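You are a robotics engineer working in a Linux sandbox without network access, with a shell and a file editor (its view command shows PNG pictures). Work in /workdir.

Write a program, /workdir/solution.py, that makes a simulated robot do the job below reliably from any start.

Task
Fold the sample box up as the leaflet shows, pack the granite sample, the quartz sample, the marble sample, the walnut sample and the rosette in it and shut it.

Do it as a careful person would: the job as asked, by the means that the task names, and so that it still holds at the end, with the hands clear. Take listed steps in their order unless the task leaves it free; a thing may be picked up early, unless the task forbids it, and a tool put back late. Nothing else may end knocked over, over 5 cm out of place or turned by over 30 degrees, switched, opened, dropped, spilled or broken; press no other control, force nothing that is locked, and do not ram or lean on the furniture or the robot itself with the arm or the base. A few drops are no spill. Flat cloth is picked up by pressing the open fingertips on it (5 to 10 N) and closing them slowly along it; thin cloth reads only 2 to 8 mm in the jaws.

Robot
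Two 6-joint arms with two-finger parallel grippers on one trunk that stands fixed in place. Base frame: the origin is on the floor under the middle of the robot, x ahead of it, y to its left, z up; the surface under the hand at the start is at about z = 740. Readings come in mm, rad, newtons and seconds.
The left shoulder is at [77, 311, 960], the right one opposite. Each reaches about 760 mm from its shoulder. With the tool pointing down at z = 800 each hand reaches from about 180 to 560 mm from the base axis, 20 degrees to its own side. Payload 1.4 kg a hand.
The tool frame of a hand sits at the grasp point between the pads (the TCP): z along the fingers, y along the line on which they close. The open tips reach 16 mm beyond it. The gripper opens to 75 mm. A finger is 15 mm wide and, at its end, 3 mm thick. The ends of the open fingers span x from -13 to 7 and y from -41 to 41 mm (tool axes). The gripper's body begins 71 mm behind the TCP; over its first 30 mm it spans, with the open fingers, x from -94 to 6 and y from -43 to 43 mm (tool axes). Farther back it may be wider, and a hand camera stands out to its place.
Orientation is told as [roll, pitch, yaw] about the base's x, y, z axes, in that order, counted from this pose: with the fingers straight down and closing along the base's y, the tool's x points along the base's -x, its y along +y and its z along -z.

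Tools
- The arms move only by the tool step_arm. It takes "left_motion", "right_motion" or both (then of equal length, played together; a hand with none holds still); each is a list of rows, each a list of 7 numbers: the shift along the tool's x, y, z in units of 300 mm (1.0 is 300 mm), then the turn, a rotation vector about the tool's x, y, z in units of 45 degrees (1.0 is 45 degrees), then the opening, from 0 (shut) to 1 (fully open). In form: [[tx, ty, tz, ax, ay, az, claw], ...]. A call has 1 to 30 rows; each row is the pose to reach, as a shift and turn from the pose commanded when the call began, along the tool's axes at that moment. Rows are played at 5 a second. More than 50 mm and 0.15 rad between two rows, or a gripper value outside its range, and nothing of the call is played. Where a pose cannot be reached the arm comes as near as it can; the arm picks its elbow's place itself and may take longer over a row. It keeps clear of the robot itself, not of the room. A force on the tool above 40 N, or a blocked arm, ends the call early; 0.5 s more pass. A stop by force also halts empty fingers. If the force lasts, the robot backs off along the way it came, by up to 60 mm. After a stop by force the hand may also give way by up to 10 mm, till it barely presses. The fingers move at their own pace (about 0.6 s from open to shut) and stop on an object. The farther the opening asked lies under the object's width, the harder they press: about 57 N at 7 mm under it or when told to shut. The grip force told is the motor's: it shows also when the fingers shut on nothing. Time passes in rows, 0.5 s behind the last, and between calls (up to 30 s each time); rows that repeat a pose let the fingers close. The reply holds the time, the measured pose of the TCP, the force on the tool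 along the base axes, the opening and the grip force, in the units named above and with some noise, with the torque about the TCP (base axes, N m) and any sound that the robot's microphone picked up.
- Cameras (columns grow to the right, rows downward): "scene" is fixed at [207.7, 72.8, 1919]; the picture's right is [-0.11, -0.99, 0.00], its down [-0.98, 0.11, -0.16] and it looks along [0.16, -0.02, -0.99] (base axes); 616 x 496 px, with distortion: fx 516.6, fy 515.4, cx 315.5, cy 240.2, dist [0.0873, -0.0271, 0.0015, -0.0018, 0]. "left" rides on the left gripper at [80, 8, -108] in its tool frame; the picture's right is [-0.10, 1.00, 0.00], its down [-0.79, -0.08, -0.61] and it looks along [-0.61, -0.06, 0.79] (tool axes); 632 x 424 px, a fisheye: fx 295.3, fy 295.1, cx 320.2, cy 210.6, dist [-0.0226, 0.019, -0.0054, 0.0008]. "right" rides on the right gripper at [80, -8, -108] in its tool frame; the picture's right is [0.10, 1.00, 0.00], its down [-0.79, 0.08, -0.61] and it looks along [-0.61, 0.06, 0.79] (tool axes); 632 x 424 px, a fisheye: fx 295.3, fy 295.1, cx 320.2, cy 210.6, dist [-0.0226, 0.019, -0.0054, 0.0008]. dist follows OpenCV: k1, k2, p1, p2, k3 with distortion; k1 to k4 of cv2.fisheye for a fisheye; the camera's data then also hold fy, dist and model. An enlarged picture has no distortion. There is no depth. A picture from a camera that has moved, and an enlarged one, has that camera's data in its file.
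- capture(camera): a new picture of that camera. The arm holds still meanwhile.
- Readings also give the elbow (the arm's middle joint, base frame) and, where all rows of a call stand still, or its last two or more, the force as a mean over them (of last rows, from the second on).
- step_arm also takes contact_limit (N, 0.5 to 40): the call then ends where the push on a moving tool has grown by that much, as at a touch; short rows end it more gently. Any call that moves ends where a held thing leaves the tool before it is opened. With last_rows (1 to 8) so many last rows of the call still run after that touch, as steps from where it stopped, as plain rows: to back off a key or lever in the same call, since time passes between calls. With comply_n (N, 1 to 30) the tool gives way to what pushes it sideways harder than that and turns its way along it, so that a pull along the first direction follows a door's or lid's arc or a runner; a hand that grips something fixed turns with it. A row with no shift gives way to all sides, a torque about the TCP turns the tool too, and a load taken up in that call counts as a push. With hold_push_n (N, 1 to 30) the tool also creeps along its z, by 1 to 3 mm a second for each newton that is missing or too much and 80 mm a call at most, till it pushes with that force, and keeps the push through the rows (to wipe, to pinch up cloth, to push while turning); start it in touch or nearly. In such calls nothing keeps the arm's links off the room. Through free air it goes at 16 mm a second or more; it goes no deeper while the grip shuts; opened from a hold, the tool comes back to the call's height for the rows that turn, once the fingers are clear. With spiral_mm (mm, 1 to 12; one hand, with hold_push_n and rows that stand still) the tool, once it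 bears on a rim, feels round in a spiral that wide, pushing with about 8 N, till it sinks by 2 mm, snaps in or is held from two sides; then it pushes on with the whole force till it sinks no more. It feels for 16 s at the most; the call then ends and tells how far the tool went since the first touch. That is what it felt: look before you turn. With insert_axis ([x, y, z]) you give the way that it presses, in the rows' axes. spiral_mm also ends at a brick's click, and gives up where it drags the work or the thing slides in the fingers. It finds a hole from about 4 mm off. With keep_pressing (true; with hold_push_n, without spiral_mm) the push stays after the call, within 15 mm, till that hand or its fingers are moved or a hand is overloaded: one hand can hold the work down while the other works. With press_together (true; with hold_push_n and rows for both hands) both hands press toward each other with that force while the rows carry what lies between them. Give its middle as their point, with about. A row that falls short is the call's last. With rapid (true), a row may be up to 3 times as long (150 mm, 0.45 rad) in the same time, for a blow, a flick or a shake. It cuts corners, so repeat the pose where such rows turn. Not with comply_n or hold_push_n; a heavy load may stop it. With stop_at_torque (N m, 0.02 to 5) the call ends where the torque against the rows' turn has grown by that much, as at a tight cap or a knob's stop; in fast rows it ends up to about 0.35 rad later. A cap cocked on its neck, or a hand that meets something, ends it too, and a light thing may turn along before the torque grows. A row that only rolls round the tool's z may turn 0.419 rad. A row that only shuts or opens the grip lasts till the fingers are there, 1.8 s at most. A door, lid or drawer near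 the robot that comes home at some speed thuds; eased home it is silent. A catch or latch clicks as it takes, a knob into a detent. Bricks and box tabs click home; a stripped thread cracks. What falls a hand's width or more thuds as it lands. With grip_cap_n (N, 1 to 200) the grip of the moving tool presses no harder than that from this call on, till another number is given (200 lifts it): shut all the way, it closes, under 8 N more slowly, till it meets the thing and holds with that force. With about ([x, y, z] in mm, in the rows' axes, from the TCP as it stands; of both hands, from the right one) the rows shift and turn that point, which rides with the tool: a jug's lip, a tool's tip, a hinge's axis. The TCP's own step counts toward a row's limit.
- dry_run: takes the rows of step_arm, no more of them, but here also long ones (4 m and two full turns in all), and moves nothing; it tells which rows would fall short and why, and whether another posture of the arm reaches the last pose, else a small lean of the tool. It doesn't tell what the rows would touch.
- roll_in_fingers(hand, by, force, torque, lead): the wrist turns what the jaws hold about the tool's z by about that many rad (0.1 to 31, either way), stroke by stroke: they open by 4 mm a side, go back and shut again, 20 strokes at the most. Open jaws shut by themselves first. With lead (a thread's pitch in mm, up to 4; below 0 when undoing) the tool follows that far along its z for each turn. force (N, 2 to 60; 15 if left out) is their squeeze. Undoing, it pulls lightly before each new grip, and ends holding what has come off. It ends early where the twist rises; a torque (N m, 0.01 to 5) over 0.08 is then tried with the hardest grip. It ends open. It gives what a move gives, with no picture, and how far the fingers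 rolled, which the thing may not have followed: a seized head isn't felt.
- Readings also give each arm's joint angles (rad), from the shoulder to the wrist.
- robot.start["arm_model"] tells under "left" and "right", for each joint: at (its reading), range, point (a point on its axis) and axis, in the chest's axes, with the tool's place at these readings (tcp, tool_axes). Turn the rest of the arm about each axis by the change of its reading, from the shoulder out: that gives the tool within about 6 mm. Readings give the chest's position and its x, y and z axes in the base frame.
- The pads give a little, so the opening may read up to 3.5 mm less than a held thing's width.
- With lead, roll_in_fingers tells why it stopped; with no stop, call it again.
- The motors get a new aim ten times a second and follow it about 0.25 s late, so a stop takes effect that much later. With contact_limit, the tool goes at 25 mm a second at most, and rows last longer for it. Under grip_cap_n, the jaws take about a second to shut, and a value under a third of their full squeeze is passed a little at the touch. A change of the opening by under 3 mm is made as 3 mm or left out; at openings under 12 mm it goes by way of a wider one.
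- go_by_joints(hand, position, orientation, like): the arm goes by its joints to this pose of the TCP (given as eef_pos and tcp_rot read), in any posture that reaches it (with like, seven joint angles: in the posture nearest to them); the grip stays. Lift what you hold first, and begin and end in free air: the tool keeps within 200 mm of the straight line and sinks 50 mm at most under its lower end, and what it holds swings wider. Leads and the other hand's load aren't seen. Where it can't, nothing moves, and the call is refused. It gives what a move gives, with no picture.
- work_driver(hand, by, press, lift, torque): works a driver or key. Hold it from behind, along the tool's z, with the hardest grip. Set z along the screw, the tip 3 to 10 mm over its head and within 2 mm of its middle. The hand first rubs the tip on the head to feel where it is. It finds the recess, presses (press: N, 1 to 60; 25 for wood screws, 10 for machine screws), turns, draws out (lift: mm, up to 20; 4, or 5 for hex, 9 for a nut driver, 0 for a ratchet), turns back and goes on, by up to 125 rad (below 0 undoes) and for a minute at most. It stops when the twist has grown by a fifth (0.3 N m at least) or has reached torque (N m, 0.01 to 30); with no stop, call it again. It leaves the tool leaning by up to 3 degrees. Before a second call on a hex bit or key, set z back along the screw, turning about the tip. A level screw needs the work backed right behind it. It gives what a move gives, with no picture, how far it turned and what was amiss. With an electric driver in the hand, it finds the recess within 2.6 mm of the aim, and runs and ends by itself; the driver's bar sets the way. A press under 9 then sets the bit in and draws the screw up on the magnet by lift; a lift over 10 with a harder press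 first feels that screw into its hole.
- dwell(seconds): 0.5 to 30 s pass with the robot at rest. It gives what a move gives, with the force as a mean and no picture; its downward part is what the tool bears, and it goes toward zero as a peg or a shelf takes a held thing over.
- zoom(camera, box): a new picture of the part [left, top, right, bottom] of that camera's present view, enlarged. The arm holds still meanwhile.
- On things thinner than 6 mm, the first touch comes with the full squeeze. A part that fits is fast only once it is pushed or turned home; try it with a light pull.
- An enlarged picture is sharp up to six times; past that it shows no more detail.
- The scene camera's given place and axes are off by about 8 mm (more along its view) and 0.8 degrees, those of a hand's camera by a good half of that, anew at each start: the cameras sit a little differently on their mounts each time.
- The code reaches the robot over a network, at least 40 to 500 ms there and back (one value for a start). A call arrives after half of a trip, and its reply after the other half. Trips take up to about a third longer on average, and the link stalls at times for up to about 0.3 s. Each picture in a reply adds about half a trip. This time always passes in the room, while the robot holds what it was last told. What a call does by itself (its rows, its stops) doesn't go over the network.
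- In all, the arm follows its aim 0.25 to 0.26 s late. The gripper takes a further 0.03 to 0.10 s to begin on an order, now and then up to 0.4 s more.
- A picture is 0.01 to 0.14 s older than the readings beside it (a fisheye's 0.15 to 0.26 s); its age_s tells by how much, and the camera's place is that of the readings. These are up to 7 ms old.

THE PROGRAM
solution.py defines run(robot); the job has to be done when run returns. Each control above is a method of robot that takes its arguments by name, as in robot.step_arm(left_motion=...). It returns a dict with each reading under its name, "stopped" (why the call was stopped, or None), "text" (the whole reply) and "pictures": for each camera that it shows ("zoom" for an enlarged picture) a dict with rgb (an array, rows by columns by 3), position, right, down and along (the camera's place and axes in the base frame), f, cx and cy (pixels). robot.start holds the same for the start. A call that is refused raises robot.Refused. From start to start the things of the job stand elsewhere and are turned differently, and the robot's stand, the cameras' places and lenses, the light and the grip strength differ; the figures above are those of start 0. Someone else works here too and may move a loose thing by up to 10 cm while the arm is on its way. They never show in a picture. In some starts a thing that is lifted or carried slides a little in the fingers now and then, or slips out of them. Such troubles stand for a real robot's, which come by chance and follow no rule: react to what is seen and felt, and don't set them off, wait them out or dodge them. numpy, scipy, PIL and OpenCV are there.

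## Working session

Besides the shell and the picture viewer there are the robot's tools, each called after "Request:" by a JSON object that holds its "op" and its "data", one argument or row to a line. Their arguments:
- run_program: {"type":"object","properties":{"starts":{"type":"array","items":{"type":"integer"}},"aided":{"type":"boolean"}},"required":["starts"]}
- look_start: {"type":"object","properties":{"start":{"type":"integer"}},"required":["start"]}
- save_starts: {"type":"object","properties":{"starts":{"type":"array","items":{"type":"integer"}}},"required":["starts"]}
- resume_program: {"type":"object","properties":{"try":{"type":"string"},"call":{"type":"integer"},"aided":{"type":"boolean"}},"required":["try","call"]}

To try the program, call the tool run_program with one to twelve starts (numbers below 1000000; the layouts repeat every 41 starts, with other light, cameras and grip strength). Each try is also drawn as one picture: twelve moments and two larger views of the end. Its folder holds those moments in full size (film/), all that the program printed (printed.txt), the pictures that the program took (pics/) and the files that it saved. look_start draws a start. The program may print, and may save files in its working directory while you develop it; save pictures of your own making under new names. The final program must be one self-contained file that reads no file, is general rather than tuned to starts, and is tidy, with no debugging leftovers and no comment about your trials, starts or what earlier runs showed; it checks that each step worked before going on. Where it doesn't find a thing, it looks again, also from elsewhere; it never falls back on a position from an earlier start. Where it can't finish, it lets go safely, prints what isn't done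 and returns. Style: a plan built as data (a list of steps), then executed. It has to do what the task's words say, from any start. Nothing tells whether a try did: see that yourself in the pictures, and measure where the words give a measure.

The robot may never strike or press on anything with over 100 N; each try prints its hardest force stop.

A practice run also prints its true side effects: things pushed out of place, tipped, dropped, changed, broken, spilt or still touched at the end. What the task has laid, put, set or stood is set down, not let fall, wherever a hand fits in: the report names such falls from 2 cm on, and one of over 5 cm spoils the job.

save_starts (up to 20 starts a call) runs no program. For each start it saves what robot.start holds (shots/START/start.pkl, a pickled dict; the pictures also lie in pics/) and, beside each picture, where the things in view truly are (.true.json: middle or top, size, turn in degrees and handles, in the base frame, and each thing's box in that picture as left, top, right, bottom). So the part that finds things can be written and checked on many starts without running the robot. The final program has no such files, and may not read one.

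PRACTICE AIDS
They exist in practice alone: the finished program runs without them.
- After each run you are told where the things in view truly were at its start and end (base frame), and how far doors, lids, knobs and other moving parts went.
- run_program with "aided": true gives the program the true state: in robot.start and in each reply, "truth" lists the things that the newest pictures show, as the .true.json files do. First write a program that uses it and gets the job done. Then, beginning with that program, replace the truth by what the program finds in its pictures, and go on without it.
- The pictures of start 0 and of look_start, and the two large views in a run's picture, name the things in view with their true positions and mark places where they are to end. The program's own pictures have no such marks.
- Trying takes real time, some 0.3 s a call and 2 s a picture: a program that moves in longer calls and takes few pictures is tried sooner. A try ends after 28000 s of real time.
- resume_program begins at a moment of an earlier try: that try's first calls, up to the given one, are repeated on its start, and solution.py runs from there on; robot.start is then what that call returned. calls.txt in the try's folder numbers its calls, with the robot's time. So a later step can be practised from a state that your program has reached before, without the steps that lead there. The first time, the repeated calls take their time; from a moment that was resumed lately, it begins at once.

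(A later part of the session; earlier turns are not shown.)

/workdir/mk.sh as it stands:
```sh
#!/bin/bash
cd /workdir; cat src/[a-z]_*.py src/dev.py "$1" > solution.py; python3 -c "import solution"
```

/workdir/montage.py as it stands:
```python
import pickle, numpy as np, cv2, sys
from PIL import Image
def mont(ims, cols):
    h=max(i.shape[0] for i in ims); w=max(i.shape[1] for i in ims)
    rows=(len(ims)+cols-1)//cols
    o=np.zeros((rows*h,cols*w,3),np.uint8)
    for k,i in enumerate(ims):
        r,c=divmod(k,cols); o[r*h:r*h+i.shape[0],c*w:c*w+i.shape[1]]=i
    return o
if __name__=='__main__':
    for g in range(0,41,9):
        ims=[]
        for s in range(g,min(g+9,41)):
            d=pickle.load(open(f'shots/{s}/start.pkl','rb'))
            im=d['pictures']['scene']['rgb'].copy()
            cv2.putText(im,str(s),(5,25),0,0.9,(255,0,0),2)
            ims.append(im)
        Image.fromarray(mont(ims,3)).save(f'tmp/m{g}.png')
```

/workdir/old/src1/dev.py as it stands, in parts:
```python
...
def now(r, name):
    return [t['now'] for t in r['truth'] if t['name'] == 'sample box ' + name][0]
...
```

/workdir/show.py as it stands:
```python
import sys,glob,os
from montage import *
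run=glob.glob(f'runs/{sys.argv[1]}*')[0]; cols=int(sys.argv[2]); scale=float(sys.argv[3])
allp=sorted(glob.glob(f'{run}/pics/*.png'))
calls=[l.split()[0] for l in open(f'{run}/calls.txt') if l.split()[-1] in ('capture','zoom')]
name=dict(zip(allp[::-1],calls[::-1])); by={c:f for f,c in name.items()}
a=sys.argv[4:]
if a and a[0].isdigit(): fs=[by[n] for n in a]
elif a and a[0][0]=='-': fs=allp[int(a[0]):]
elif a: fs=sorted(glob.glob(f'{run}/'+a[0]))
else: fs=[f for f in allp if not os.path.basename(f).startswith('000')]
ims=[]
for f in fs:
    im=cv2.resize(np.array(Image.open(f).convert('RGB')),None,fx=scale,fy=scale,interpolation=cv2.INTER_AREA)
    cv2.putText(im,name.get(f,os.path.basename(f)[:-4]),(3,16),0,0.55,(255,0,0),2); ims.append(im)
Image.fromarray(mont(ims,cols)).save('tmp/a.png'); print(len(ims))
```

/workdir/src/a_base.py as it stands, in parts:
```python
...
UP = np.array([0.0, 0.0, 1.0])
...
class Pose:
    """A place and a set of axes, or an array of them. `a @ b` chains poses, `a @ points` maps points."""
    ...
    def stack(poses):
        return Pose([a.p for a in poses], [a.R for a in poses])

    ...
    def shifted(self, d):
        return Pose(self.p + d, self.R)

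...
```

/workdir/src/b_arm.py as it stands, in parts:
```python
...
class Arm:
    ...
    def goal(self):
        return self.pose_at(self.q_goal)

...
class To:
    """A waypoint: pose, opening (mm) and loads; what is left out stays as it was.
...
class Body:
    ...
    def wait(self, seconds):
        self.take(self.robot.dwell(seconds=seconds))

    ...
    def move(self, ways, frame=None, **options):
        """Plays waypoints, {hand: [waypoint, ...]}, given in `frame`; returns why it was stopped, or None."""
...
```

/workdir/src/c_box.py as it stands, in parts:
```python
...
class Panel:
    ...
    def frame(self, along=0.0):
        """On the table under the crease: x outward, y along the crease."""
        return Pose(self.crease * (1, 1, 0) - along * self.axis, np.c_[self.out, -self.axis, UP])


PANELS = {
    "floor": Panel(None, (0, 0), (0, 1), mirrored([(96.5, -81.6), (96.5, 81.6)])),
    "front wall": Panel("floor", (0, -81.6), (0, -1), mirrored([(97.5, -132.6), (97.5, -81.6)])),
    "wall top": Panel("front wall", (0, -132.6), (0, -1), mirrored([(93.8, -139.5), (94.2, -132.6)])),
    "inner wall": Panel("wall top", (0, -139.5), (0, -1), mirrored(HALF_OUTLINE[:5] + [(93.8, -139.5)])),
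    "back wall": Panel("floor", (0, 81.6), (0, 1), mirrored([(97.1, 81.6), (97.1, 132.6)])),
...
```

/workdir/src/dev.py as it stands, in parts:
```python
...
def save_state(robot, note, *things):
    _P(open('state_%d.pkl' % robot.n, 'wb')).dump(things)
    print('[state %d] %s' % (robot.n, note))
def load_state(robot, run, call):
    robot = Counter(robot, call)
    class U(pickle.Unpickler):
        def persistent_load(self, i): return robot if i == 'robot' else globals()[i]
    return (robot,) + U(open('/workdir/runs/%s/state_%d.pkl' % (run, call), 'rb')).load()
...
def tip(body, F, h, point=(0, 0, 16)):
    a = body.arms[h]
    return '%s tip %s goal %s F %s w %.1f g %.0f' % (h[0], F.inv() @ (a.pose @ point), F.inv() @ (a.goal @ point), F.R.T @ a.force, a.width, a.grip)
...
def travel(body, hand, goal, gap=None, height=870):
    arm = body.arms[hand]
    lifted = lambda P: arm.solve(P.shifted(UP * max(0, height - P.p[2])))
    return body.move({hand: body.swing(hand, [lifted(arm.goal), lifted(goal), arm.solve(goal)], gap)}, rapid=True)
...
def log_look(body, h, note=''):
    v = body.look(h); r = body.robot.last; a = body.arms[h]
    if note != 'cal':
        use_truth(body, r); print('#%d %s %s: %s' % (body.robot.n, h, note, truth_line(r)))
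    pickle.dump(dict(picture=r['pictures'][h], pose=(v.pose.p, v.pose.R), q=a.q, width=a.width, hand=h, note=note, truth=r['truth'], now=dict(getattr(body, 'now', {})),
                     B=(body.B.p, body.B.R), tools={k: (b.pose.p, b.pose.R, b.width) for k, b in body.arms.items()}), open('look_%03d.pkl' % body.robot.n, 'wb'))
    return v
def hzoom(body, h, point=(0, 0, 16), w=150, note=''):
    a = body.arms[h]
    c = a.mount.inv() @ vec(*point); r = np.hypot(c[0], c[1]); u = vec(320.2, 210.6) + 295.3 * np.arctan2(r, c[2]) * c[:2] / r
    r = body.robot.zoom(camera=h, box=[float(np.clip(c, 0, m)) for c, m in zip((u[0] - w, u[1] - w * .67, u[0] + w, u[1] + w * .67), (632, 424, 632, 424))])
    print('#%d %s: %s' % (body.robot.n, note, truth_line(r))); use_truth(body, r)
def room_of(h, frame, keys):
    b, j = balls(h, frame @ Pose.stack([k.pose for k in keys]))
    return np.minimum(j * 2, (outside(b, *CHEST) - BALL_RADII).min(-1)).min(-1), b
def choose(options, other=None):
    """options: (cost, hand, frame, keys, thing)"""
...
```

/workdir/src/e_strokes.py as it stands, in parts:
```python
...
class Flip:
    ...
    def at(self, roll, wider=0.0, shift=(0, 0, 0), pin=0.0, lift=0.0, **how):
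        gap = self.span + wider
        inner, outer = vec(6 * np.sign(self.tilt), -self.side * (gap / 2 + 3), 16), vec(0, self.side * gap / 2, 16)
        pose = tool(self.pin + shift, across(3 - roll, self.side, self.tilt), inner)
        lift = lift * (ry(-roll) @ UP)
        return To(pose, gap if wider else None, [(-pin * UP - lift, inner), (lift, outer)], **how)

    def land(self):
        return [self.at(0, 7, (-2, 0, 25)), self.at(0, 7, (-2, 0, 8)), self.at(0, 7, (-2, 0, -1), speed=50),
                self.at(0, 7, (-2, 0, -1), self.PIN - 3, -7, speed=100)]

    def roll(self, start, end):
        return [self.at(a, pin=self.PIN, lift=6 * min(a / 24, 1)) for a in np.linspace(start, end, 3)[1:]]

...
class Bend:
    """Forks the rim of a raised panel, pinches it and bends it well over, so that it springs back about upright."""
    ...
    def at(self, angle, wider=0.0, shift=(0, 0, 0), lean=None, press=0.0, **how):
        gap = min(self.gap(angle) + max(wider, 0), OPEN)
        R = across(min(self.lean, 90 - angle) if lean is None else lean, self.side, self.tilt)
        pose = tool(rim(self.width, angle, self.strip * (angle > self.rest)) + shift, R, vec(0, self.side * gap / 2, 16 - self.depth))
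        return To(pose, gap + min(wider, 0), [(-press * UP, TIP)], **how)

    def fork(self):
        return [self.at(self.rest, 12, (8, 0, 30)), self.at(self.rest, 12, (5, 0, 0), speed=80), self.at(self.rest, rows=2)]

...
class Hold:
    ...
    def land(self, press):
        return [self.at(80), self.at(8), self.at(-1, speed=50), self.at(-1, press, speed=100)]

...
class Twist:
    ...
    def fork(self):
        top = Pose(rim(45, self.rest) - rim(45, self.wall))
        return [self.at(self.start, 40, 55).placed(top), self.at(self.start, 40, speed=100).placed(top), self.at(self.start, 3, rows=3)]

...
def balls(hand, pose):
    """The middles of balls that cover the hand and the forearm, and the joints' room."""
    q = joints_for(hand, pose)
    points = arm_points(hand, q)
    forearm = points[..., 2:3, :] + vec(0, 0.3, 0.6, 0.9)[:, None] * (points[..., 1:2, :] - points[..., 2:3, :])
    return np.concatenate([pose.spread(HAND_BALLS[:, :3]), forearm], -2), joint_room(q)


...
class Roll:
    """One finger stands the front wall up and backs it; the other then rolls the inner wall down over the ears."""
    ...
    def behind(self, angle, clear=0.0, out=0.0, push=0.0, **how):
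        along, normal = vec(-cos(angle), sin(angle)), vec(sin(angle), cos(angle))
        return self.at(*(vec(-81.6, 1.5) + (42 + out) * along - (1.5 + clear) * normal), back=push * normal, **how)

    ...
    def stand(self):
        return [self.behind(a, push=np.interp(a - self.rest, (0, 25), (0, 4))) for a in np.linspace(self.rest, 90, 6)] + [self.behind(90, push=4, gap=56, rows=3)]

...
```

View /workdir/tmp/a.png

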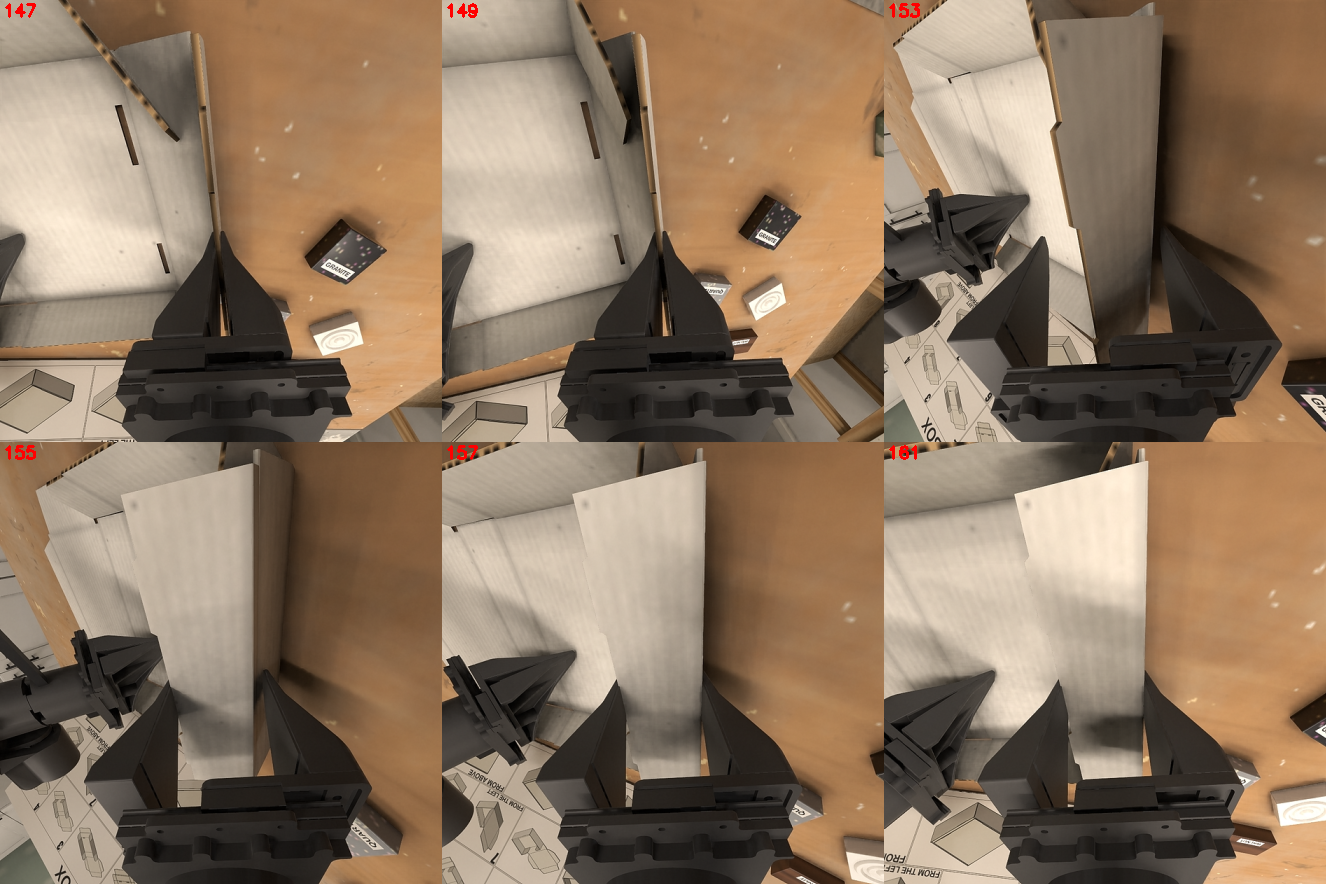

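```bash
cd /workdir
cat > exp/e15.py <<'EOF'
def run(robot):
    robot, body = load_state(robot, '038_start39', 161)
    h, s, t = 'left', 1, 0
    B = body.B; arm = body.arms[h]
    P = lambda: print(tip(body, B, h, (0, s * body.arms[h].width / 2, 16)))
    body.wait(6)
    f = Roll(s, t, 55)
    body.move({h: [To(gap=75, loads=[], rows=3), f.behind(90, 3), f.behind(55, 10), f.behind(55, 10, 50)]}, B)
    log_look(body, h, 'released')
    save_state(robot, 'preset', body)
    B = body.B
    f = Roll(s, t, body.now['front wall'], lean=60)
    print('room', room_of(h, B, f.land() + f.stand())[0])
    body.move({h: f.land()[1:] + f.stand()[:-1] + [f.behind(85, push=4, rows=3)]}, B)
    P(); hzoom(body, h, w=200, note='stand')
    save_state(robot, 'stand', body)
    body.move({h: [f.at(-86, 42, 45, 50, back=(4, 0), rows=4), f.at(-86, 42, 38, 44, back=(4, 0), rows=4)]}, B)
    P(); hzoom(body, h, w=200, note='touch')
    for n, lean, gap in ((2, 30, 42), (5, 26, 41), (10, 22, 40), (15, 18, 39)):
        body.move({h: [f.at(-86, 41, lean, gap, back=(3, 0), lead=(0, -n), rows=5), To(rows=3)]}, B)
        P(); hzoom(body, h, w=200, note='press %d' % n)
EOF
./mk.sh exp/e15.py
```

```text
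(no output)
```

Request:
{"op": "resume_program", "data": {
  "try": "038_start39",
  "call": 161,
  "aided": true
}}

```text
start 39: the program ran to its end; ended at 402 s after 15 calls; force stops 0; side effects: sample box is still touched; sample box front is still touched; sample box inner is still touched; picture: runs/039_start39/film.png
truly, at the start (base frame, mm): sample box middle [420.0, -113.0, 741.0], turned -165.0 degrees; granite sample middle [377.0, 186.0, 750.0], turned 70.0 degrees; sample box inside top [420.0, -114.0, 743.0], turned -165.0 degrees; quartz sample middle [477.0, 130.0, 750.0], turned -102.0 degrees; marble sample middle [259.0, 308.0, 750.0], turned 135.0 degrees; walnut sample middle [607.0, 226.0, 749.0], turned -94.0 degrees; rosette middle [506.0, 245.0, 750.0], turned -142.0 degrees; sample box right front ear middle [275.0, -39.0, 741.0], turned to -0.0 degrees (shut 90.0, open 0.0); sample box inner wall middle [378.0, 47.0, 741.0], turned to -0.0 degrees (shut 90.0, open 0.0); sample box right side middle [301.0, -143.0, 741.0], turned to 0.0 degrees (shut 90.0, open 0.0); sample box front wall middle [393.0, -9.0, 741.0], turned to -0.0 degrees (shut 90.0, open 0.0); sample box wall top middle [386.0, 19.0, 741.0], turned to -0.0 degrees (shut 90.0, open 0.0); sample box left front ear middle [511.0, 22.0, 741.0], turned to -0.0 degrees (shut 90.0, open 0.0); sample box right back ear middle [328.0, -246.0, 741.0], turned to 0.0 degrees (shut 90.0, open 0.0); sample box back wall middle [447.0, -216.0, 741.0], turned to -0.0 degrees (shut 90.0, open 0.0); sample box left side middle [538.0, -82.0, 741.0], turned to 0.0 degrees (shut 90.0, open 0.0)
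truly, at the end (base frame, mm): sample box middle [376.0, -77.0, 741.0], turned -165.0 degrees; granite sample middle [377.0, 186.0, 750.0], turned 70.0 degrees; sample box inside top [376.0, -79.0, 743.0], turned -165.0 degrees; quartz sample middle [477.0, 130.0, 750.0], turned -102.0 degrees; marble sample middle [259.0, 308.0, 750.0], turned 135.0 degrees; walnut sample middle [607.0, 226.0, 749.0], turned -94.0 degrees; rosette middle [506.0, 245.0, 750.0], turned -142.0 degrees; sample box inner wall middle [363.0, -29.0, 803.0], turned to 70.2 degrees (shut 90.0, open 0.0); sample box wall top middle [356.0, -4.0, 796.0], turned to 4.1 degrees (shut 90.0, open 0.0); sample box front wall middle [356.0, -1.0, 767.0], turned to 96.5 degrees (shut 90.0, open 0.0); sample box back wall middle [403.0, -181.0, 741.0], turned to 0.0 degrees (shut 90.0, open 0.0); sample box left front ear middle [435.0, 7.0, 774.0], turned to 115.6 degrees (shut 90.0, open 0.0); sample box right front ear middle [282.0, -34.0, 774.0], turned to 115.6 degrees (shut 90.0, open 0.0); sample box left side middle [477.0, -50.0, 766.0], turned to 72.1 degrees (shut 90.0, open 0.0); sample box left back ear middle [504.0, -153.0, 766.0], turned to 0.1 degrees (shut 90.0, open 0.0); sample box right side middle [275.0, -104.0, 766.0], turned to 72.1 degrees (shut 90.0, open 0.0)
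truly, parts that move: sample box right front ear turns from 90 (shut) to 0 (open) degrees: -0 at the start, -0 to 126.4 on the way, 115.6 at the end; sample box inner wall turns from 90 (shut) to 0 (open) degrees: -0 at the start, -0 to 101.1 on the way, 70.2 at the end; sample box right side turns from 90 (shut) to 0 (open) degrees: 0 at the start, 0 to 77.6 on the way, 72.1 at the end; sample box front wall turns from 90 (shut) to 0 (open) degrees: -0 at the start, -0 to 97.1 on the way, 96.5 at the end; sample box wall top turns from 90 (shut) to 0 (open) degrees: -0 at the start, -8.5 to 4.2 on the way, 4.1 at the end; sample box left front ear turns from 90 (shut) to 0 (open) degrees: -0 at the start, -0 to 126.4 on the way, 115.6 at the end; sample box right back ear turns from 90 (shut) to 0 (open) degrees: 0 at the start, 0 to 0 on the way, 0 at the end; sample box back wall turns from 90 (shut) to 0 (open) degrees: -0 at the start, -0 to 1.2 on the way, 0 at the end
#164 left released: box [376, -77, 741] y-165 t0 IW=75 FW=49 LS=69 LFE=73 RFE=73 RS=69
[state 164] preset
room 25.733941794314063
l tip [ -2.  -85.2  44.8] goal [  0.  -86.8  43.2] F [-1.2  1.2 -3.7] w 75.0 g 0
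#166 stand: box [376, -77, 741] y-165 t0 IW=67 FW=86 LFE=94 RFE=94 LS=67 RS=67
[state 166] stand
l tip [ -1.9 -79.4  48. ] goal [  0.1 -86.   42. ] F [ 4.4 -6.1  0.3] w 43.9 g 0
#168 touch: box [376, -77, 741] y-165 t0 IW=64 WT=-1 FW=92 LFE=102 RFE=102 LS=68 RS=68
l tip [ -2.  -76.6  47.7] goal [  0.1 -86.8  40.5] F [ 1.1 -3.9  2.2] w 43.8 g 0
#170 press 2: box [376, -77, 741] y-165 t0 IW=64 FW=96 LFE=110 RFE=110 LS=70 RS=70
l tip [ -2.1 -76.4  48.1] goal [  0.1 -86.   41. ] F [ 1.  -4.8  5.9] w 40.8 g 0
#172 press 5: box [376, -77, 741] y-165 t0 IW=66 WT=2 FW=97 LFE=112 RFE=112 LS=70 RS=70
l tip [ -1.5 -77.4  47.1] goal [  0.1 -86.5  40.8] F [ 0.4 -2.6 11.1] w 41.0 g 1
#174 press 10: box [376, -77, 741] y-165 t0 IW=67 WT=3 FW=97 LFE=115 RFE=115 LS=71 RS=71
l tip [ -1.4 -76.8  48. ] goal [  0.1 -85.8  41.1] F [-0.1 -2.5 16.7] w 38.4 g 2
#176 press 15: box [376, -77, 741] y-165 t0 IW=70 WT=4 FW=96 LFE=116 RFE=116 LS=72 RS=72
```

```bash
cd /workdir && python3 show.py 039 3 0.7 166 168 176
```

```text
3
```

View /workdir/tmp/a.png

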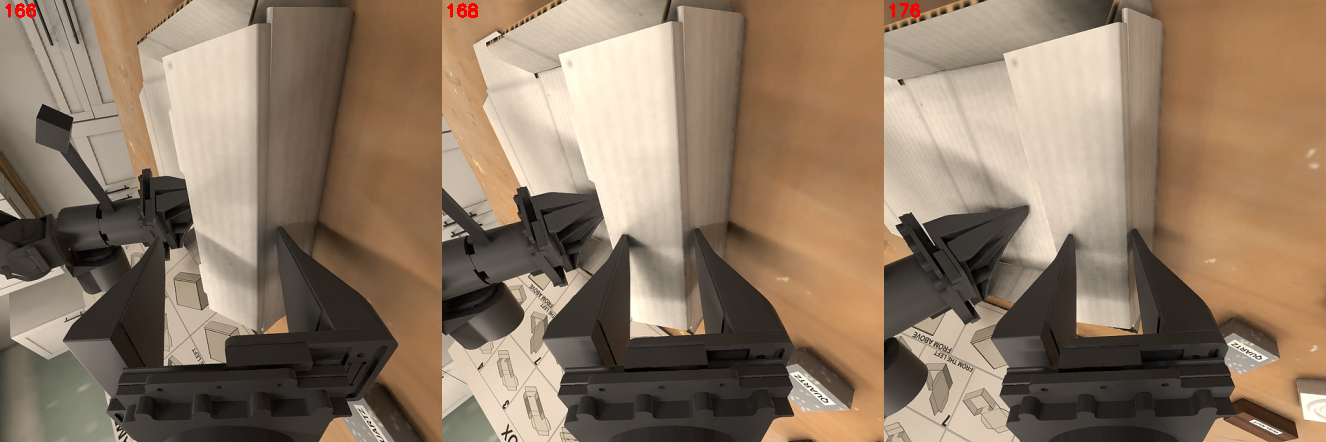

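```bash
cd /workdir && cat > exp/e16.py <<'EOF'
def right_side(body, h, name, other, press=0):
    rest = body.now[name]
    _, (a, s, t), _ = choose([(abs(t) / 3 + abs(a) / 30, h, body.B @ PANELS[name].frame(a), [Bend(51.3, s, t, rest, 10).at(x) for x in (rest, 93)], (a, s, t)) for a in (-45, 0, 45) for s in (1, -1) for t in (-15, 0, 15, 30)], other)
    f = Bend(51.3, s, t, rest, 10); F = body.B @ PANELS[name].frame(a)
    travel(body, h, F @ f.fork()[0].pose, 34, 850)
    body.move({h: [f.at(rest, 26, (3, 0, 30)), f.at(rest, 26, (0, 0, 0), speed=80), f.at(80, rows=3), f.at(80, -3), f.at(95, -3, press=press, rows=4), To(rows=3)]}, F, grip_cap_n=200)
    return f, F
def run(robot):
    robot, body = load_state(robot, '039_start39', 166)
    h, s, t = 'left', 1, 0
    B = body.B; arm = body.arms[h]
    P = lambda: print(tip(body, B, h, (0, s * body.arms[h].width / 2, 16)))
    f = Roll(s, t, 50, lean=65)
    body.move({h: [f.at(-84, 44, 65, 60, back=(4, 0), rows=2), f.at(-84, 44, 65, 23, back=(4, 0), rows=4), f.at(-84, 44, 65, 23, back=(6, -3), lead=(0, -10), rows=4)]}, B)
    P(); hzoom(body, h, w=200, note='beak')
    other = balls(h, Pose.stack([arm.goal]))[0]
    r = body.arms['right']
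    body.move({'right': [To(r.goal, loads=[]), To(r.goal.shifted(80 * UP))]})
    P(); hzoom(body, h, w=200, note='alone')
    save_state(robot, 'alone', body)
    g, F = right_side(body, 'right', 'left side', other)
    log_look(body, 'right', 'A pinched')
    body.move({'right': [g.at(90, 30, rows=3), g.at(90, 30, (0, 0, 40))]}, F)
    log_look(body, 'right', 'A free')
    save_state(robot, 'A', body)
    g, F = right_side(body, 'right', 'right side', other, 12)
    log_look(body, 'right', 'B pinched')
    P(); hzoom(body, h, w=200, note='B')
    save_state(robot, 'B', body)
EOF
./mk.sh exp/e16.py
```

```text
(no output)
```

Request:
{"op": "resume_program", "data": {
  "try": "039_start39",
  "call": 166,
  "aided": true
}}

```text
start 39: the program ran to its end; ended at 406 s after 13 calls; force stops 1, the hardest at 63 N; side effects: sample box roll is still touched; sample box right side is still touched; picture: runs/040_start39/film.png
truly, at the start (base frame, mm): sample box middle [420.0, -113.0, 741.0], turned -165.0 degrees; granite sample middle [377.0, 186.0, 750.0], turned 70.0 degrees; sample box inside top [420.0, -114.0, 743.0], turned -165.0 degrees; quartz sample middle [477.0, 130.0, 750.0], turned -102.0 degrees; marble sample middle [259.0, 308.0, 750.0], turned 135.0 degrees; walnut sample middle [607.0, 226.0, 749.0], turned -94.0 degrees; rosette middle [506.0, 245.0, 750.0], turned -142.0 degrees; sample box right front ear middle [275.0, -39.0, 741.0], turned to -0.0 degrees (shut 90.0, open 0.0); sample box inner wall middle [378.0, 47.0, 741.0], turned to -0.0 degrees (shut 90.0, open 0.0); sample box right side middle [301.0, -143.0, 741.0], turned to 0.0 degrees (shut 90.0, open 0.0); sample box front wall middle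 [393.0, -9.0, 741.0], turned to -0.0 degrees (shut 90.0, open 0.0); sample box wall top middle [386.0, 19.0, 741.0], turned to -0.0 degrees (shut 90.0, open 0.0); sample box left front ear middle [511.0, 22.0, 741.0], turned to -0.0 degrees (shut 90.0, open 0.0); sample box right back ear middle [328.0, -246.0, 741.0], turned to 0.0 degrees (shut 90.0, open 0.0); sample box back wall middle [447.0, -216.0, 741.0], turned to -0.0 degrees (shut 90.0, open 0.0); sample box left side middle [538.0, -82.0, 741.0], turned to 0.0 degrees (shut 90.0, open 0.0)
truly, at the end (base frame, mm): sample box middle [385.0, -109.0, 742.0], turned -167.0 degrees; granite sample middle [377.0, 186.0, 750.0], turned 70.0 degrees; sample box inside top [385.0, -110.0, 743.0], turned -167.0 degrees; quartz sample middle [477.0, 130.0, 750.0], turned -102.0 degrees; marble sample middle [259.0, 308.0, 750.0], turned 135.0 degrees; walnut sample middle [607.0, 226.0, 749.0], turned -94.0 degrees; rosette middle [506.0, 245.0, 750.0], turned -142.0 degrees; sample box wall top middle [359.0, 2.0, 785.0], turned to 0.4 degrees (shut 90.0, open 0.0); sample box inner wall middle [362.0, -11.0, 808.0], turned to 75.2 degrees (shut 90.0, open 0.0); sample box right side middle [283.0, -132.0, 766.0], turned to 72.1 degrees (shut 90.0, open 0.0); sample box front wall middle [363.0, -14.0, 762.0], turned to 53.7 degrees (shut 90.0, open 0.0); sample box right front ear middle [290.0, -43.0, 774.0], turned to 75.0 degrees (shut 90.0, open 0.0); sample box left front ear middle [441.0, -7.0, 774.0], turned to 75.1 degrees (shut 90.0, open 0.0); sample box right back ear middle [308.0, -236.0, 766.0], turned to 0.0 degrees (shut 90.0, open 0.0); sample box back wall middle [409.0, -213.0, 741.0],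 turned to -0.0 degrees (shut 90.0, open 0.0); sample box left side middle [487.0, -85.0, 766.0], turned to 72.3 degrees (shut 90.0, open 0.0)
truly, parts that move: sample box right front ear turns from 90 (shut) to 0 (open) degrees: -0 at the start, -0 to 126.4 on the way, 75 at the end; sample box inner wall turns from 90 (shut) to 0 (open) degrees: -0 at the start, -0 to 101.1 on the way, 75.2 at the end; sample box right side turns from 90 (shut) to 0 (open) degrees: 0 at the start, 0 to 77.6 on the way, 72.1 at the end; sample box front wall turns from 90 (shut) to 0 (open) degrees: -0 at the start, -0 to 89.7 on the way, 53.7 at the end; sample box wall top turns from 90 (shut) to 0 (open) degrees: -0 at the start, -8.5 to 0.4 on the way, 0.4 at the end; sample box left front ear turns from 90 (shut) to 0 (open) degrees: -0 at the start, -0 to 126.4 on the way, 75.1 at the end; sample box right back ear turns from 90 (shut) to 0 (open) degrees: 0 at the start, 0 to 0 on the way, 0 at the end; sample box back wall turns from 90 (shut) to 0 (open) degrees: -0 at the start, -0 to -0 on the way, -0 at the end
l tip [ -0.2 -82.6  40. ] goal [  0.  -84.2  43.6] F [ 0.4 -2.8 11.3] w 23.8 g 7
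#168 beak: box [376, -77, 741] y-165 t0 IW=64 FW=90 LFE=98 RFE=98 LS=68 RS=68
l tip [  0.1 -82.6  40.1] goal [  0.  -84.1  43.7] F [ 0.4 -3.1 12. ] w 23.6 g 6
#170 alone: box [376, -77, 741] y-165 t0 IW=66 FW=90 LFE=99 RFE=99 LS=68 RS=68
[state 170] alone
chose right (0, 1, -15) room 29
#173 right A pinched: box [376, -77, 741] y-165 t0 LS=92 FW=89 IW=70 LFE=90 RFE=100 RS=69
#175 right A free: box [375, -78, 742] y-165 t0 FW=88 IW=71 LS=76 LFE=89 RFE=99 RS=69
[state 175] A
chose right (45, -1, 0) room 31
  <177 step_arm: stopped in row 7 (right hand): the force on the tool passed its limit at 63 N (the readings are from after the stop); the commanded pose is now the measured one | stops so far: 1, the hardest at 63 N / stopped in row 7 (right hand): the force on the tool passed its limit at 63 N (the readings are from after the stop); the commanded pose is now the measured one>
#178 right B pinched: box [385, -108, 742] y-167 t0 IW=75 RS=72 FW=54 RFE=75 LFE=76 LS=72
l tip [ -0.5 -80.6  46.4] goal [  0.  -83.9  44.1] F [ 0.8 -0.2 -0.3] w 22.6 g 0
#179 B: box [385, -109, 741] y-167 t0 IW=75 RS=72 FW=54 RFE=75 LFE=75 LS=72
[state 179] B
```

```bash
cd /workdir && cat runs/040_start39/calls.txt | tail -14 && python3 show.py 040 3 0.7 168 173 175 178 179
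```

```text
166 390.1 s zoom
167 392.8 s step_arm
168 392.9 s zoom
169 394.6 s step_arm
170 394.7 s zoom
171 396.8 s step_arm
172 400.5 s step_arm
173 400.6 s capture
174 402.3 s step_arm
175 402.4 s capture
176 404.1 s step_arm
177 406.1 s step_arm
178 406.2 s capture
179 406.3 s zoom
5
```

View /workdir/tmp/a.png

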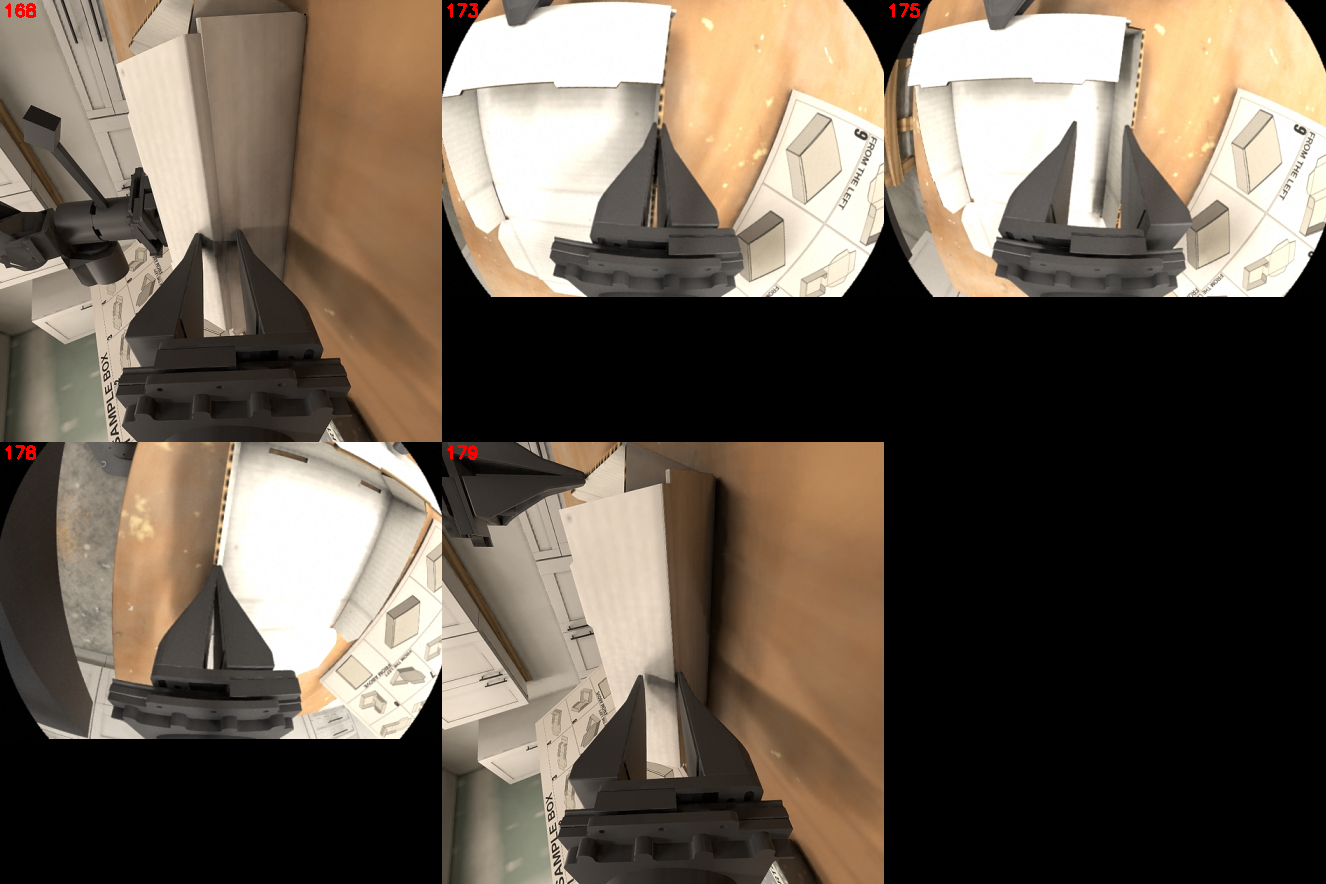

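```bash
cd /workdir
cat > exp/e17.py <<'EOF'
def right_side(body, h, name, other, press=0, alongs=(-45, 0, 45)):
    rest = body.now[name]
    _, (a, s, t), _ = choose([(abs(t) / 3 + abs(a) / 30, h, body.B @ PANELS[name].frame(a), [Bend(51.3, s, t, rest, 10).at(x) for x in (rest, 93)], (a, s, t)) for a in alongs for s in (1, -1) for t in (-15, 0, 15, 30)], other)
    f = Bend(51.3, s, t, rest, 10); F = body.B @ PANELS[name].frame(a)
    travel(body, h, F @ f.fork()[0].pose, 34, 850)
    log_look(body, h, 'hover')
    for way in ([f.at(rest, 26, (3, 0, 30)), f.at(rest, 26, (0, 0, 0), speed=80)], [f.at(80, rows=3), f.at(80, -3)], [f.at(95, -3, press=press, rows=4), To(rows=3)]):
        body.move({h: way}, F, grip_cap_n=200); print('   ', tip(body, F, h))
    return f, F
def run(robot):
    robot, body = load_state(robot, '040_start39', 170)
    h, s, t = 'left', 1, 0
    B = body.B; arm = body.arms[h]
    P = lambda: print(tip(body, B, h, (0, s * body.arms[h].width / 2, 16)))
    f = Roll(s, t, 50, lean=65)
    other = balls(h, Pose.stack([arm.goal]))[0]
    body.move({h: [f.at(-84, 44, 65, 23, back=(7, -5), lead=(0, -18), rows=4)]}, B); P()
    g, F = right_side(body, 'right', 'left side', other)
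    body.move({h: [f.at(-84, 44, 65, 23, back=(12, -8), lead=(0, -20), rows=4)]}, B); P()
    log_look(body, 'right', 'A pinched')
    body.move({'right': [g.at(90, 30, rows=3), g.at(90, 30, (0, 0, 40))]}, F)
    log_look(body, 'right', 'A free')
    P(); hzoom(body, h, w=200, note='A')
    save_state(robot, 'A', body)
    g, F = right_side(body, 'right', 'right side', other, 8)
    log_look(body, 'right', 'B pinched')
    P(); hzoom(body, h, w=200, note='B')
    save_state(robot, 'B', body)
EOF
./mk.sh exp/e17.py
```

```text
(no output)
```

Request:
{"op": "resume_program", "data": {
  "try": "040_start39",
  "call": 170,
  "aided": true
}}

```text
start 39: the program ran to its end; ended at 414 s after 18 calls; force stops 0; side effects: sample box front is still touched; sample box inner is still touched; sample box right side is still touched; picture: runs/041_start39/film.png
truly, at the start (base frame, mm): sample box middle [420.0, -113.0, 741.0], turned -165.0 degrees; granite sample middle [377.0, 186.0, 750.0], turned 70.0 degrees; sample box inside top [420.0, -114.0, 743.0], turned -165.0 degrees; quartz sample middle [477.0, 130.0, 750.0], turned -102.0 degrees; marble sample middle [259.0, 308.0, 750.0], turned 135.0 degrees; walnut sample middle [607.0, 226.0, 749.0], turned -94.0 degrees; rosette middle [506.0, 245.0, 750.0], turned -142.0 degrees; sample box right front ear middle [275.0, -39.0, 741.0], turned to -0.0 degrees (shut 90.0, open 0.0); sample box inner wall middle [378.0, 47.0, 741.0], turned to -0.0 degrees (shut 90.0, open 0.0); sample box right side middle [301.0, -143.0, 741.0], turned to 0.0 degrees (shut 90.0, open 0.0); sample box front wall middle [393.0, -9.0, 741.0], turned to -0.0 degrees (shut 90.0, open 0.0); sample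 box wall top middle [386.0, 19.0, 741.0], turned to -0.0 degrees (shut 90.0, open 0.0); sample box left front ear middle [511.0, 22.0, 741.0], turned to -0.0 degrees (shut 90.0, open 0.0); sample box right back ear middle [328.0, -246.0, 741.0], turned to 0.0 degrees (shut 90.0, open 0.0); sample box back wall middle [447.0, -216.0, 741.0], turned to -0.0 degrees (shut 90.0, open 0.0); sample box left side middle [538.0, -82.0, 741.0], turned to 0.0 degrees (shut 90.0, open 0.0)
truly, at the end (base frame, mm): sample box middle [375.0, -78.0, 741.0], turned -165.0 degrees; granite sample middle [377.0, 186.0, 750.0], turned 70.0 degrees; sample box inside top [376.0, -79.0, 743.0], turned -165.0 degrees; quartz sample middle [477.0, 130.0, 750.0], turned -102.0 degrees; walnut sample middle [607.0, 226.0, 749.0], turned -94.0 degrees; rosette middle [506.0, 245.0, 750.0], turned -142.0 degrees; sample box wall top middle [355.0, 1.0, 796.0], turned to 4.0 degrees (shut 90.0, open 0.0); sample box front wall middle [355.0, 1.0, 767.0], turned to 90.0 degrees (shut 90.0, open 0.0); sample box inner wall middle [361.0, -23.0, 793.0], turned to 101.2 degrees (shut 90.0, open 0.0); sample box right side middle [283.0, -102.0, 767.0], turned to 92.1 degrees (shut 90.0, open 0.0); sample box right back ear middle [310.0, -205.0, 767.0], turned to 0.0 degrees (shut 90.0, open 0.0); sample box right front ear middle [291.0, -19.0, 766.0], turned to 89.6 degrees (shut 90.0, open 0.0); sample box back wall middle [402.0, -181.0, 741.0], turned to 0.0 degrees (shut 90.0, open 0.0); sample box left side middle [473.0, -52.0, 767.0], turned to 79.9 degrees (shut 90.0, open 0.0); sample box right lid wing middle [321.0, -312.0, 742.0], turned to 0.3 degrees (shut 90.0, open 0.0);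 sample box lid middle [428.0, -280.0, 741.0], turned to -0.0 degrees (shut 90.0, open 0.0)
truly, parts that move: sample box right front ear turns from 90 (shut) to 0 (open) degrees: -0 at the start, -0 to 106.6 on the way, 89.6 at the end; sample box inner wall turns from 90 (shut) to 0 (open) degrees: -0 at the start, -0 to 101.2 on the way, 101.2 at the end; sample box right side turns from 90 (shut) to 0 (open) degrees: 0 at the start, 0 to 92.1 on the way, 92.1 at the end; sample box front wall turns from 90 (shut) to 0 (open) degrees: -0 at the start, -0 to 90.9 on the way, 90 at the end; sample box wall top turns from 90 (shut) to 0 (open) degrees: -0 at the start, -0.3 to 4 on the way, 4 at the end; sample box left front ear turns from 90 (shut) to 0 (open) degrees: -0 at the start, -0 to 101.4 on the way, 89.7 at the end; sample box right back ear turns from 90 (shut) to 0 (open) degrees: 0 at the start, 0 to 0 on the way, 0 at the end; sample box back wall turns from 90 (shut) to 0 (open) degrees: -0 at the start, -0.2 to -0 on the way, 0 at the end
l tip [  2.1 -83.7  35.2] goal [  0.  -84.4  43.2] F [ 1.3 -2.5 21.8] w 24.6 g 11
chose right (0, 1, -15) room 29
#173 right hover: box [376, -77, 741] y-165 t0 FW=90 IW=69 LS=69 LFE=101 RFE=101 RS=69
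    r tip [ 0.7  6.4 50.2] goal [-0.6  6.2 28.8] F [ 8.4 -2.6  9.1] w 33.7 g 0
    r tip [11.6  6.8 50.5] goal [ 4.9  6.2 29.2] F [10.2 -0.3  5.2] w 0.0 g 41
    r tip [10.7  6.6 50.5] goal [-2.5  6.2 29.5] F [ 0.6 -2.1  5.9] w 0.0 g 42
l tip [  3.4 -83.9  32.5] goal [  0.  -84.4  43.1] F [-0.7 -6.  22. ] w 25.0 g 12
#178 right A pinched: box [376, -77, 741] y-165 t0 FW=91 IW=75 LS=77 LFE=90 RFE=104 RS=71
#180 right A free: box [375, -78, 741] y-165 t0 FW=91 IW=77 LS=82 LFE=93 RFE=105 RS=72
l tip [  3.8 -83.2  32.5] goal [  0.  -84.4  43.2] F [ 0.4 -4.4 21. ] w 24.7 g 11
#181 A: box [375, -78, 741] y-165 t0 FW=91 IW=77 LS=82 LFE=93 RFE=105 RS=72
[state 181] A
chose right (45, -1, 0) room 32
#183 right hover: box [375, -78, 741] y-165 t0 FW=91 IW=78 RS=72 LFE=94 RFE=106 LS=82
    r tip [-1.9 -0.1 28.3] goal [-2.5 -0.  28.9] F [-0.1 -0.7  2.7] w 33.4 g 0
    r tip [ 4.9 -0.6 27.1] goal [ 4.8 -0.  28.4] F [-1.8 -0.3  0.3] w 2.2 g 54
    r tip [ 0.4  1.4 26.1] goal [-2.4 -0.  28.7] F [4.4 0.5 6.4] w 2.6 g 54
#187 right B pinched: box [375, -78, 741] y-165 t0 WT=4 FW=90 IW=100 RS=92 LFE=90 RFE=90 LS=80
l tip [  3.9 -84.2  28.5] goal [  0.  -84.3  43.3] F [-1.1 -2.5 20. ] w 24.5 g 10
#188 B: box [375, -78, 741] y-165 t0 WT=4 FW=90 IW=101 RS=92 LFE=90 RFE=90 LS=80
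[state 188] B
```

```bash
cd /workdir && cat > exp/e18.py <<'EOF'
def right_side(body, h, name, other, press=0, alongs=(-45, 0, 45)):
    rest = body.now[name]
    _, (a, s, t), _ = choose([(abs(t) / 3 + abs(a) / 30, h, body.B @ PANELS[name].frame(a), [Bend(51.3, s, t, rest, 10).at(x) for x in (rest, 93)], (a, s, t)) for a in alongs for s in (1, -1) for t in (-15, 0, 15, 30)], other)
    f = Bend(51.3, s, t, rest, 10); F = body.B @ PANELS[name].frame(a)
    travel(body, h, F @ f.at(rest, 30, (14, 0, 35)).pose, 38, 850)
    for way in ([f.at(rest, 30, (12, 0, 0), speed=80)], [f.at(80, rows=3), f.at(80, -3), f.at(95, -3, press=press, rows=4), To(rows=3)]):
        body.move({h: way}, F, grip_cap_n=200); print('   ', tip(body, F, h))
    return f, F
def run(robot):
    robot, body = load_state(robot, '040_start39', 170)
    h, s, t = 'left', 1, 0
    B = body.B; arm = body.arms[h]
    P = lambda: print(tip(body, B, h, (0, s * body.arms[h].width / 2, 16)))
    f = Roll(s, t, 50, lean=65)
    other = balls(h, Pose.stack([arm.goal]))[0]
    body.move({h: [f.at(-84, 44, 65, 23, back=(7, -5), lead=(0, -15), rows=4)]}, B); P()
    g, F = right_side(body, 'right', 'left side', other)
    body.move({h: [f.at(-84, 44, 65, 23, back=(13, -8), lead=(0, -17), rows=4)]}, B); P()
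    log_look(body, 'right', 'A pinched')
    body.move({'right': [g.at(90, 40, (20, 0, 0), rows=3), g.at(90, 40, (20, 0, 40))]}, F)
    log_look(body, 'right', 'A free')
    g, F = right_side(body, 'right', 'right side', other, 8)
    log_look(body, 'right', 'B pinched')
    P(); hzoom(body, h, w=200, note='B')
    save_state(robot, 'B', body)
    for lean, gap, back, lead in ((48, 32, (12, -8), (0, -8)), (32, 33, (12, -8), (0, -6)), (18, 25, (10, -8), (0, -4)), (8, 16, (8, -8), (0, -4)), (0, 9, (4, -8), (0, -6)), (-4, 5, (0, -6), (0, -8))):
        body.move({h: [f.at(-83, 34, lean, gap, back=back, lead=lead, rows=4)]}, B, grip_cap_n=200)
        P(); hzoom(body, h, w=200, note='%d' % lean)
        save_state(robot, '', body)
EOF
./mk.sh exp/e18.py
```

```text
(no output)
```

Request:
{"op": "resume_program", "data": {
  "try": "040_start39",
  "call": 170,
  "aided": true
}}

```text
start 39: the program ran to its end; ended at 424 s after 25 calls; force stops 0; side effects: sample box front is still touched; sample box inner is still touched; sample box right side is still touched; picture: runs/042_start39/film.png
truly, at the start (base frame, mm): sample box middle [420.0, -113.0, 741.0], turned -165.0 degrees; granite sample middle [377.0, 186.0, 750.0], turned 70.0 degrees; sample box inside top [420.0, -114.0, 743.0], turned -165.0 degrees; quartz sample middle [477.0, 130.0, 750.0], turned -102.0 degrees; marble sample middle [259.0, 308.0, 750.0], turned 135.0 degrees; walnut sample middle [607.0, 226.0, 749.0], turned -94.0 degrees; rosette middle [506.0, 245.0, 750.0], turned -142.0 degrees; sample box right front ear middle [275.0, -39.0, 741.0], turned to -0.0 degrees (shut 90.0, open 0.0); sample box inner wall middle [378.0, 47.0, 741.0], turned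 to -0.0 degrees (shut 90.0, open 0.0); sample box right side middle [301.0, -143.0, 741.0], turned to 0.0 degrees (shut 90.0, open 0.0); sample box front wall middle [393.0, -9.0, 741.0], turned to -0.0 degrees (shut 90.0, open 0.0); sample box wall top middle [386.0, 19.0, 741.0], turned to -0.0 degrees (shut 90.0, open 0.0); sample box left front ear middle [511.0, 22.0, 741.0], turned to -0.0 degrees (shut 90.0, open 0.0); sample box right back ear middle [328.0, -246.0, 741.0], turned to 0.0 degrees (shut 90.0, open 0.0); sample box back wall middle [447.0, -216.0, 741.0], turned to -0.0 degrees (shut 90.0, open 0.0); sample box left side middle [538.0, -82.0, 741.0], turned to 0.0 degrees (shut 90.0, open 0.0)
truly, at the end (base frame, mm): sample box middle [377.0, -81.0, 741.0], turned -166.0 degrees; granite sample middle [377.0, 186.0, 750.0], turned 70.0 degrees; sample box inside top [377.0, -82.0, 743.0], turned -166.0 degrees; quartz sample middle [477.0, 130.0, 750.0], turned -102.0 degrees; walnut sample middle [607.0, 226.0, 749.0], turned -94.0 degrees; rosette middle [506.0, 245.0, 750.0], turned -142.0 degrees; sample box wall top middle [357.0, -5.0, 795.0], turned to 47.3 degrees (shut 90.0, open 0.0); sample box inner wall middle [359.0, -10.0, 772.0], turned to 125.1 degrees (shut 90.0, open 0.0); sample box front wall middle [357.0, -2.0, 767.0], turned to 90.6 degrees (shut 90.0, open 0.0); sample box right side middle [284.0, -105.0, 767.0], turned to 91.9 degrees (shut 90.0, open 0.0); sample box right back ear middle [311.0, -208.0, 767.0], turned to 0.0 degrees (shut 90.0, open 0.0); sample box right front ear middle [293.0, -22.0, 766.0], turned to 90.1 degrees (shut 90.0, open 0.0); sample box back wall middle [404.0, -185.0, 741.0],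 turned to 0.0 degrees (shut 90.0, open 0.0); sample box left side middle [472.0, -56.0, 767.0], turned to 87.2 degrees (shut 90.0, open 0.0); sample box right lid wing middle [322.0, -314.0, 742.0], turned to 0.3 degrees (shut 90.0, open 0.0); sample box lid middle [429.0, -283.0, 741.0], turned to -0.0 degrees (shut 90.0, open 0.0)
truly, parts that move: sample box right front ear turns from 90 (shut) to 0 (open) degrees: -0 at the start, -0 to 105.1 on the way, 90.1 at the end; sample box inner wall turns from 90 (shut) to 0 (open) degrees: -0 at the start, -0 to 125.2 on the way, 125.1 at the end; sample box right side turns from 90 (shut) to 0 (open) degrees: 0 at the start, 0 to 92.1 on the way, 91.9 at the end; sample box front wall turns from 90 (shut) to 0 (open) degrees: -0 at the start, -0 to 90.6 on the way, 90.6 at the end; sample box wall top turns from 90 (shut) to 0 (open) degrees: -0 at the start, -0.3 to 47.3 on the way, 47.3 at the end; sample box left front ear turns from 90 (shut) to 0 (open) degrees: -0 at the start, -0 to 100.2 on the way, 89.9 at the end; sample box right back ear turns from 90 (shut) to 0 (open) degrees: 0 at the start, 0 to 0 on the way, 0 at the end; sample box back wall turns from 90 (shut) to 0 (open) degrees: -0 at the start, -0.2 to -0 on the way, 0 at the end
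l tip [  1.4 -83.2  36.9] goal [  0.  -84.3  43.4] F [ 0.6 -3.2 18.5] w 24.2 g 9
chose right (0, 1, -15) room 29
    r tip [ 6.9  6.8 28.9] goal [ 9.5  6.2 29.1] F [ 0.7 -0.4  0.9] w 38.0 g 0
    r tip [-2.5  5.1 29.1] goal [-2.5  6.2 29.5] F [ 5.6 -0.2  0. ] w 2.6 g 54
l tip [  1.9 -82.   34.9] goal [  0.  -84.4  43.2] F [-0.  -4.6 19.3] w 24.6 g 11
#176 right A pinched: box [375, -78, 742] y-166 t0 LS=92 FW=90 IW=74 LFE=90 RFE=103 RS=70
#178 right A free: box [375, -78, 741] y-166 t0 FW=90 IW=75 LS=77 LFE=90 RFE=104 RS=71
chose right (45, -1, 0) room 29
    r tip [10.5 -0.1 27.4] goal [ 7.9 -0.  29. ] F [-0.5  0.5  1.5] w 37.6 g 0
    r tip [-0.1  1.9 27.1] goal [-2.4 -0.  28.7] F [ 5.6 -0.4  6.7] w 2.6 g 54
#182 right B pinched: box [375, -78, 741] y-166 t0 WT=2 FW=90 IW=94 RS=92 LFE=90 RFE=90 LS=78
l tip [  1.6 -82.1  31.8] goal [  0.  -84.3  43.3] F [-0.7 -3.3 18. ] w 24.5 g 11
#183 B: box [375, -78, 741] y-166 t0 WT=2 FW=90 IW=94 RS=92 LFE=90 RFE=90 LS=79
[state 183] B
l tip [  0.1 -80.   30. ] goal [  0.  -82.8  34.2] F [ 0.3 -8.2  7. ] w 31.4 g 4
#185 48: box [375, -79, 741] y-166 t0 WT=6 FW=90 IW=98 RS=92 LFE=91 RFE=90 LS=80
[state 185] 
l tip [ -0.8 -77.4  30.8] goal [  0.1 -82.6  34.2] F [  2.1 -10.    7.3] w 31.9 g 6
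#187 32: box [376, -80, 741] y-166 t0 WT=9 IW=104 FW=90 RS=92 LFE=91 RFE=90 LS=81
[state 187] 
l tip [ -0.6 -75.7  34.5] goal [  0.1 -83.8  33.7] F [ 0.3 -9.8 11.1] w 26.6 g 14
#189 18: box [377, -81, 741] y-166 t0 WT=10 IW=114 FW=90 RS=92 LFE=90 RFE=90 LS=83
[state 189] 
l tip [ -1.  -76.1  34. ] goal [  0.1 -86.   33.6] F [  2.6 -12.8  11.8] w 21.8 g 43
#191 8: box [377, -81, 741] y-166 t0 WT=20 IW=118 FW=90 RS=92 LFE=90 RFE=90 LS=84
[state 191] 
l tip [ -1.4 -76.9  33.8] goal [  0.1 -85.1  34. ] F [-2.3  0.5 14.4] w 13.0 g 26
#193 0: box [377, -81, 741] y-166 t0 WT=37 IW=125 FW=90 RS=92 LFE=90 RFE=90 LS=87
[state 193] 
l tip [ -1.6 -78.6  33. ] goal [  0.  -85.8  34.2] F [-0.2 -0.8 11.8] w 10.4 g 31
#195 -4: box [377, -81, 741] y-166 t0 WT=47 IW=125 FW=91 RS=92 LFE=90 RFE=90 LS=87
[state 195]
```

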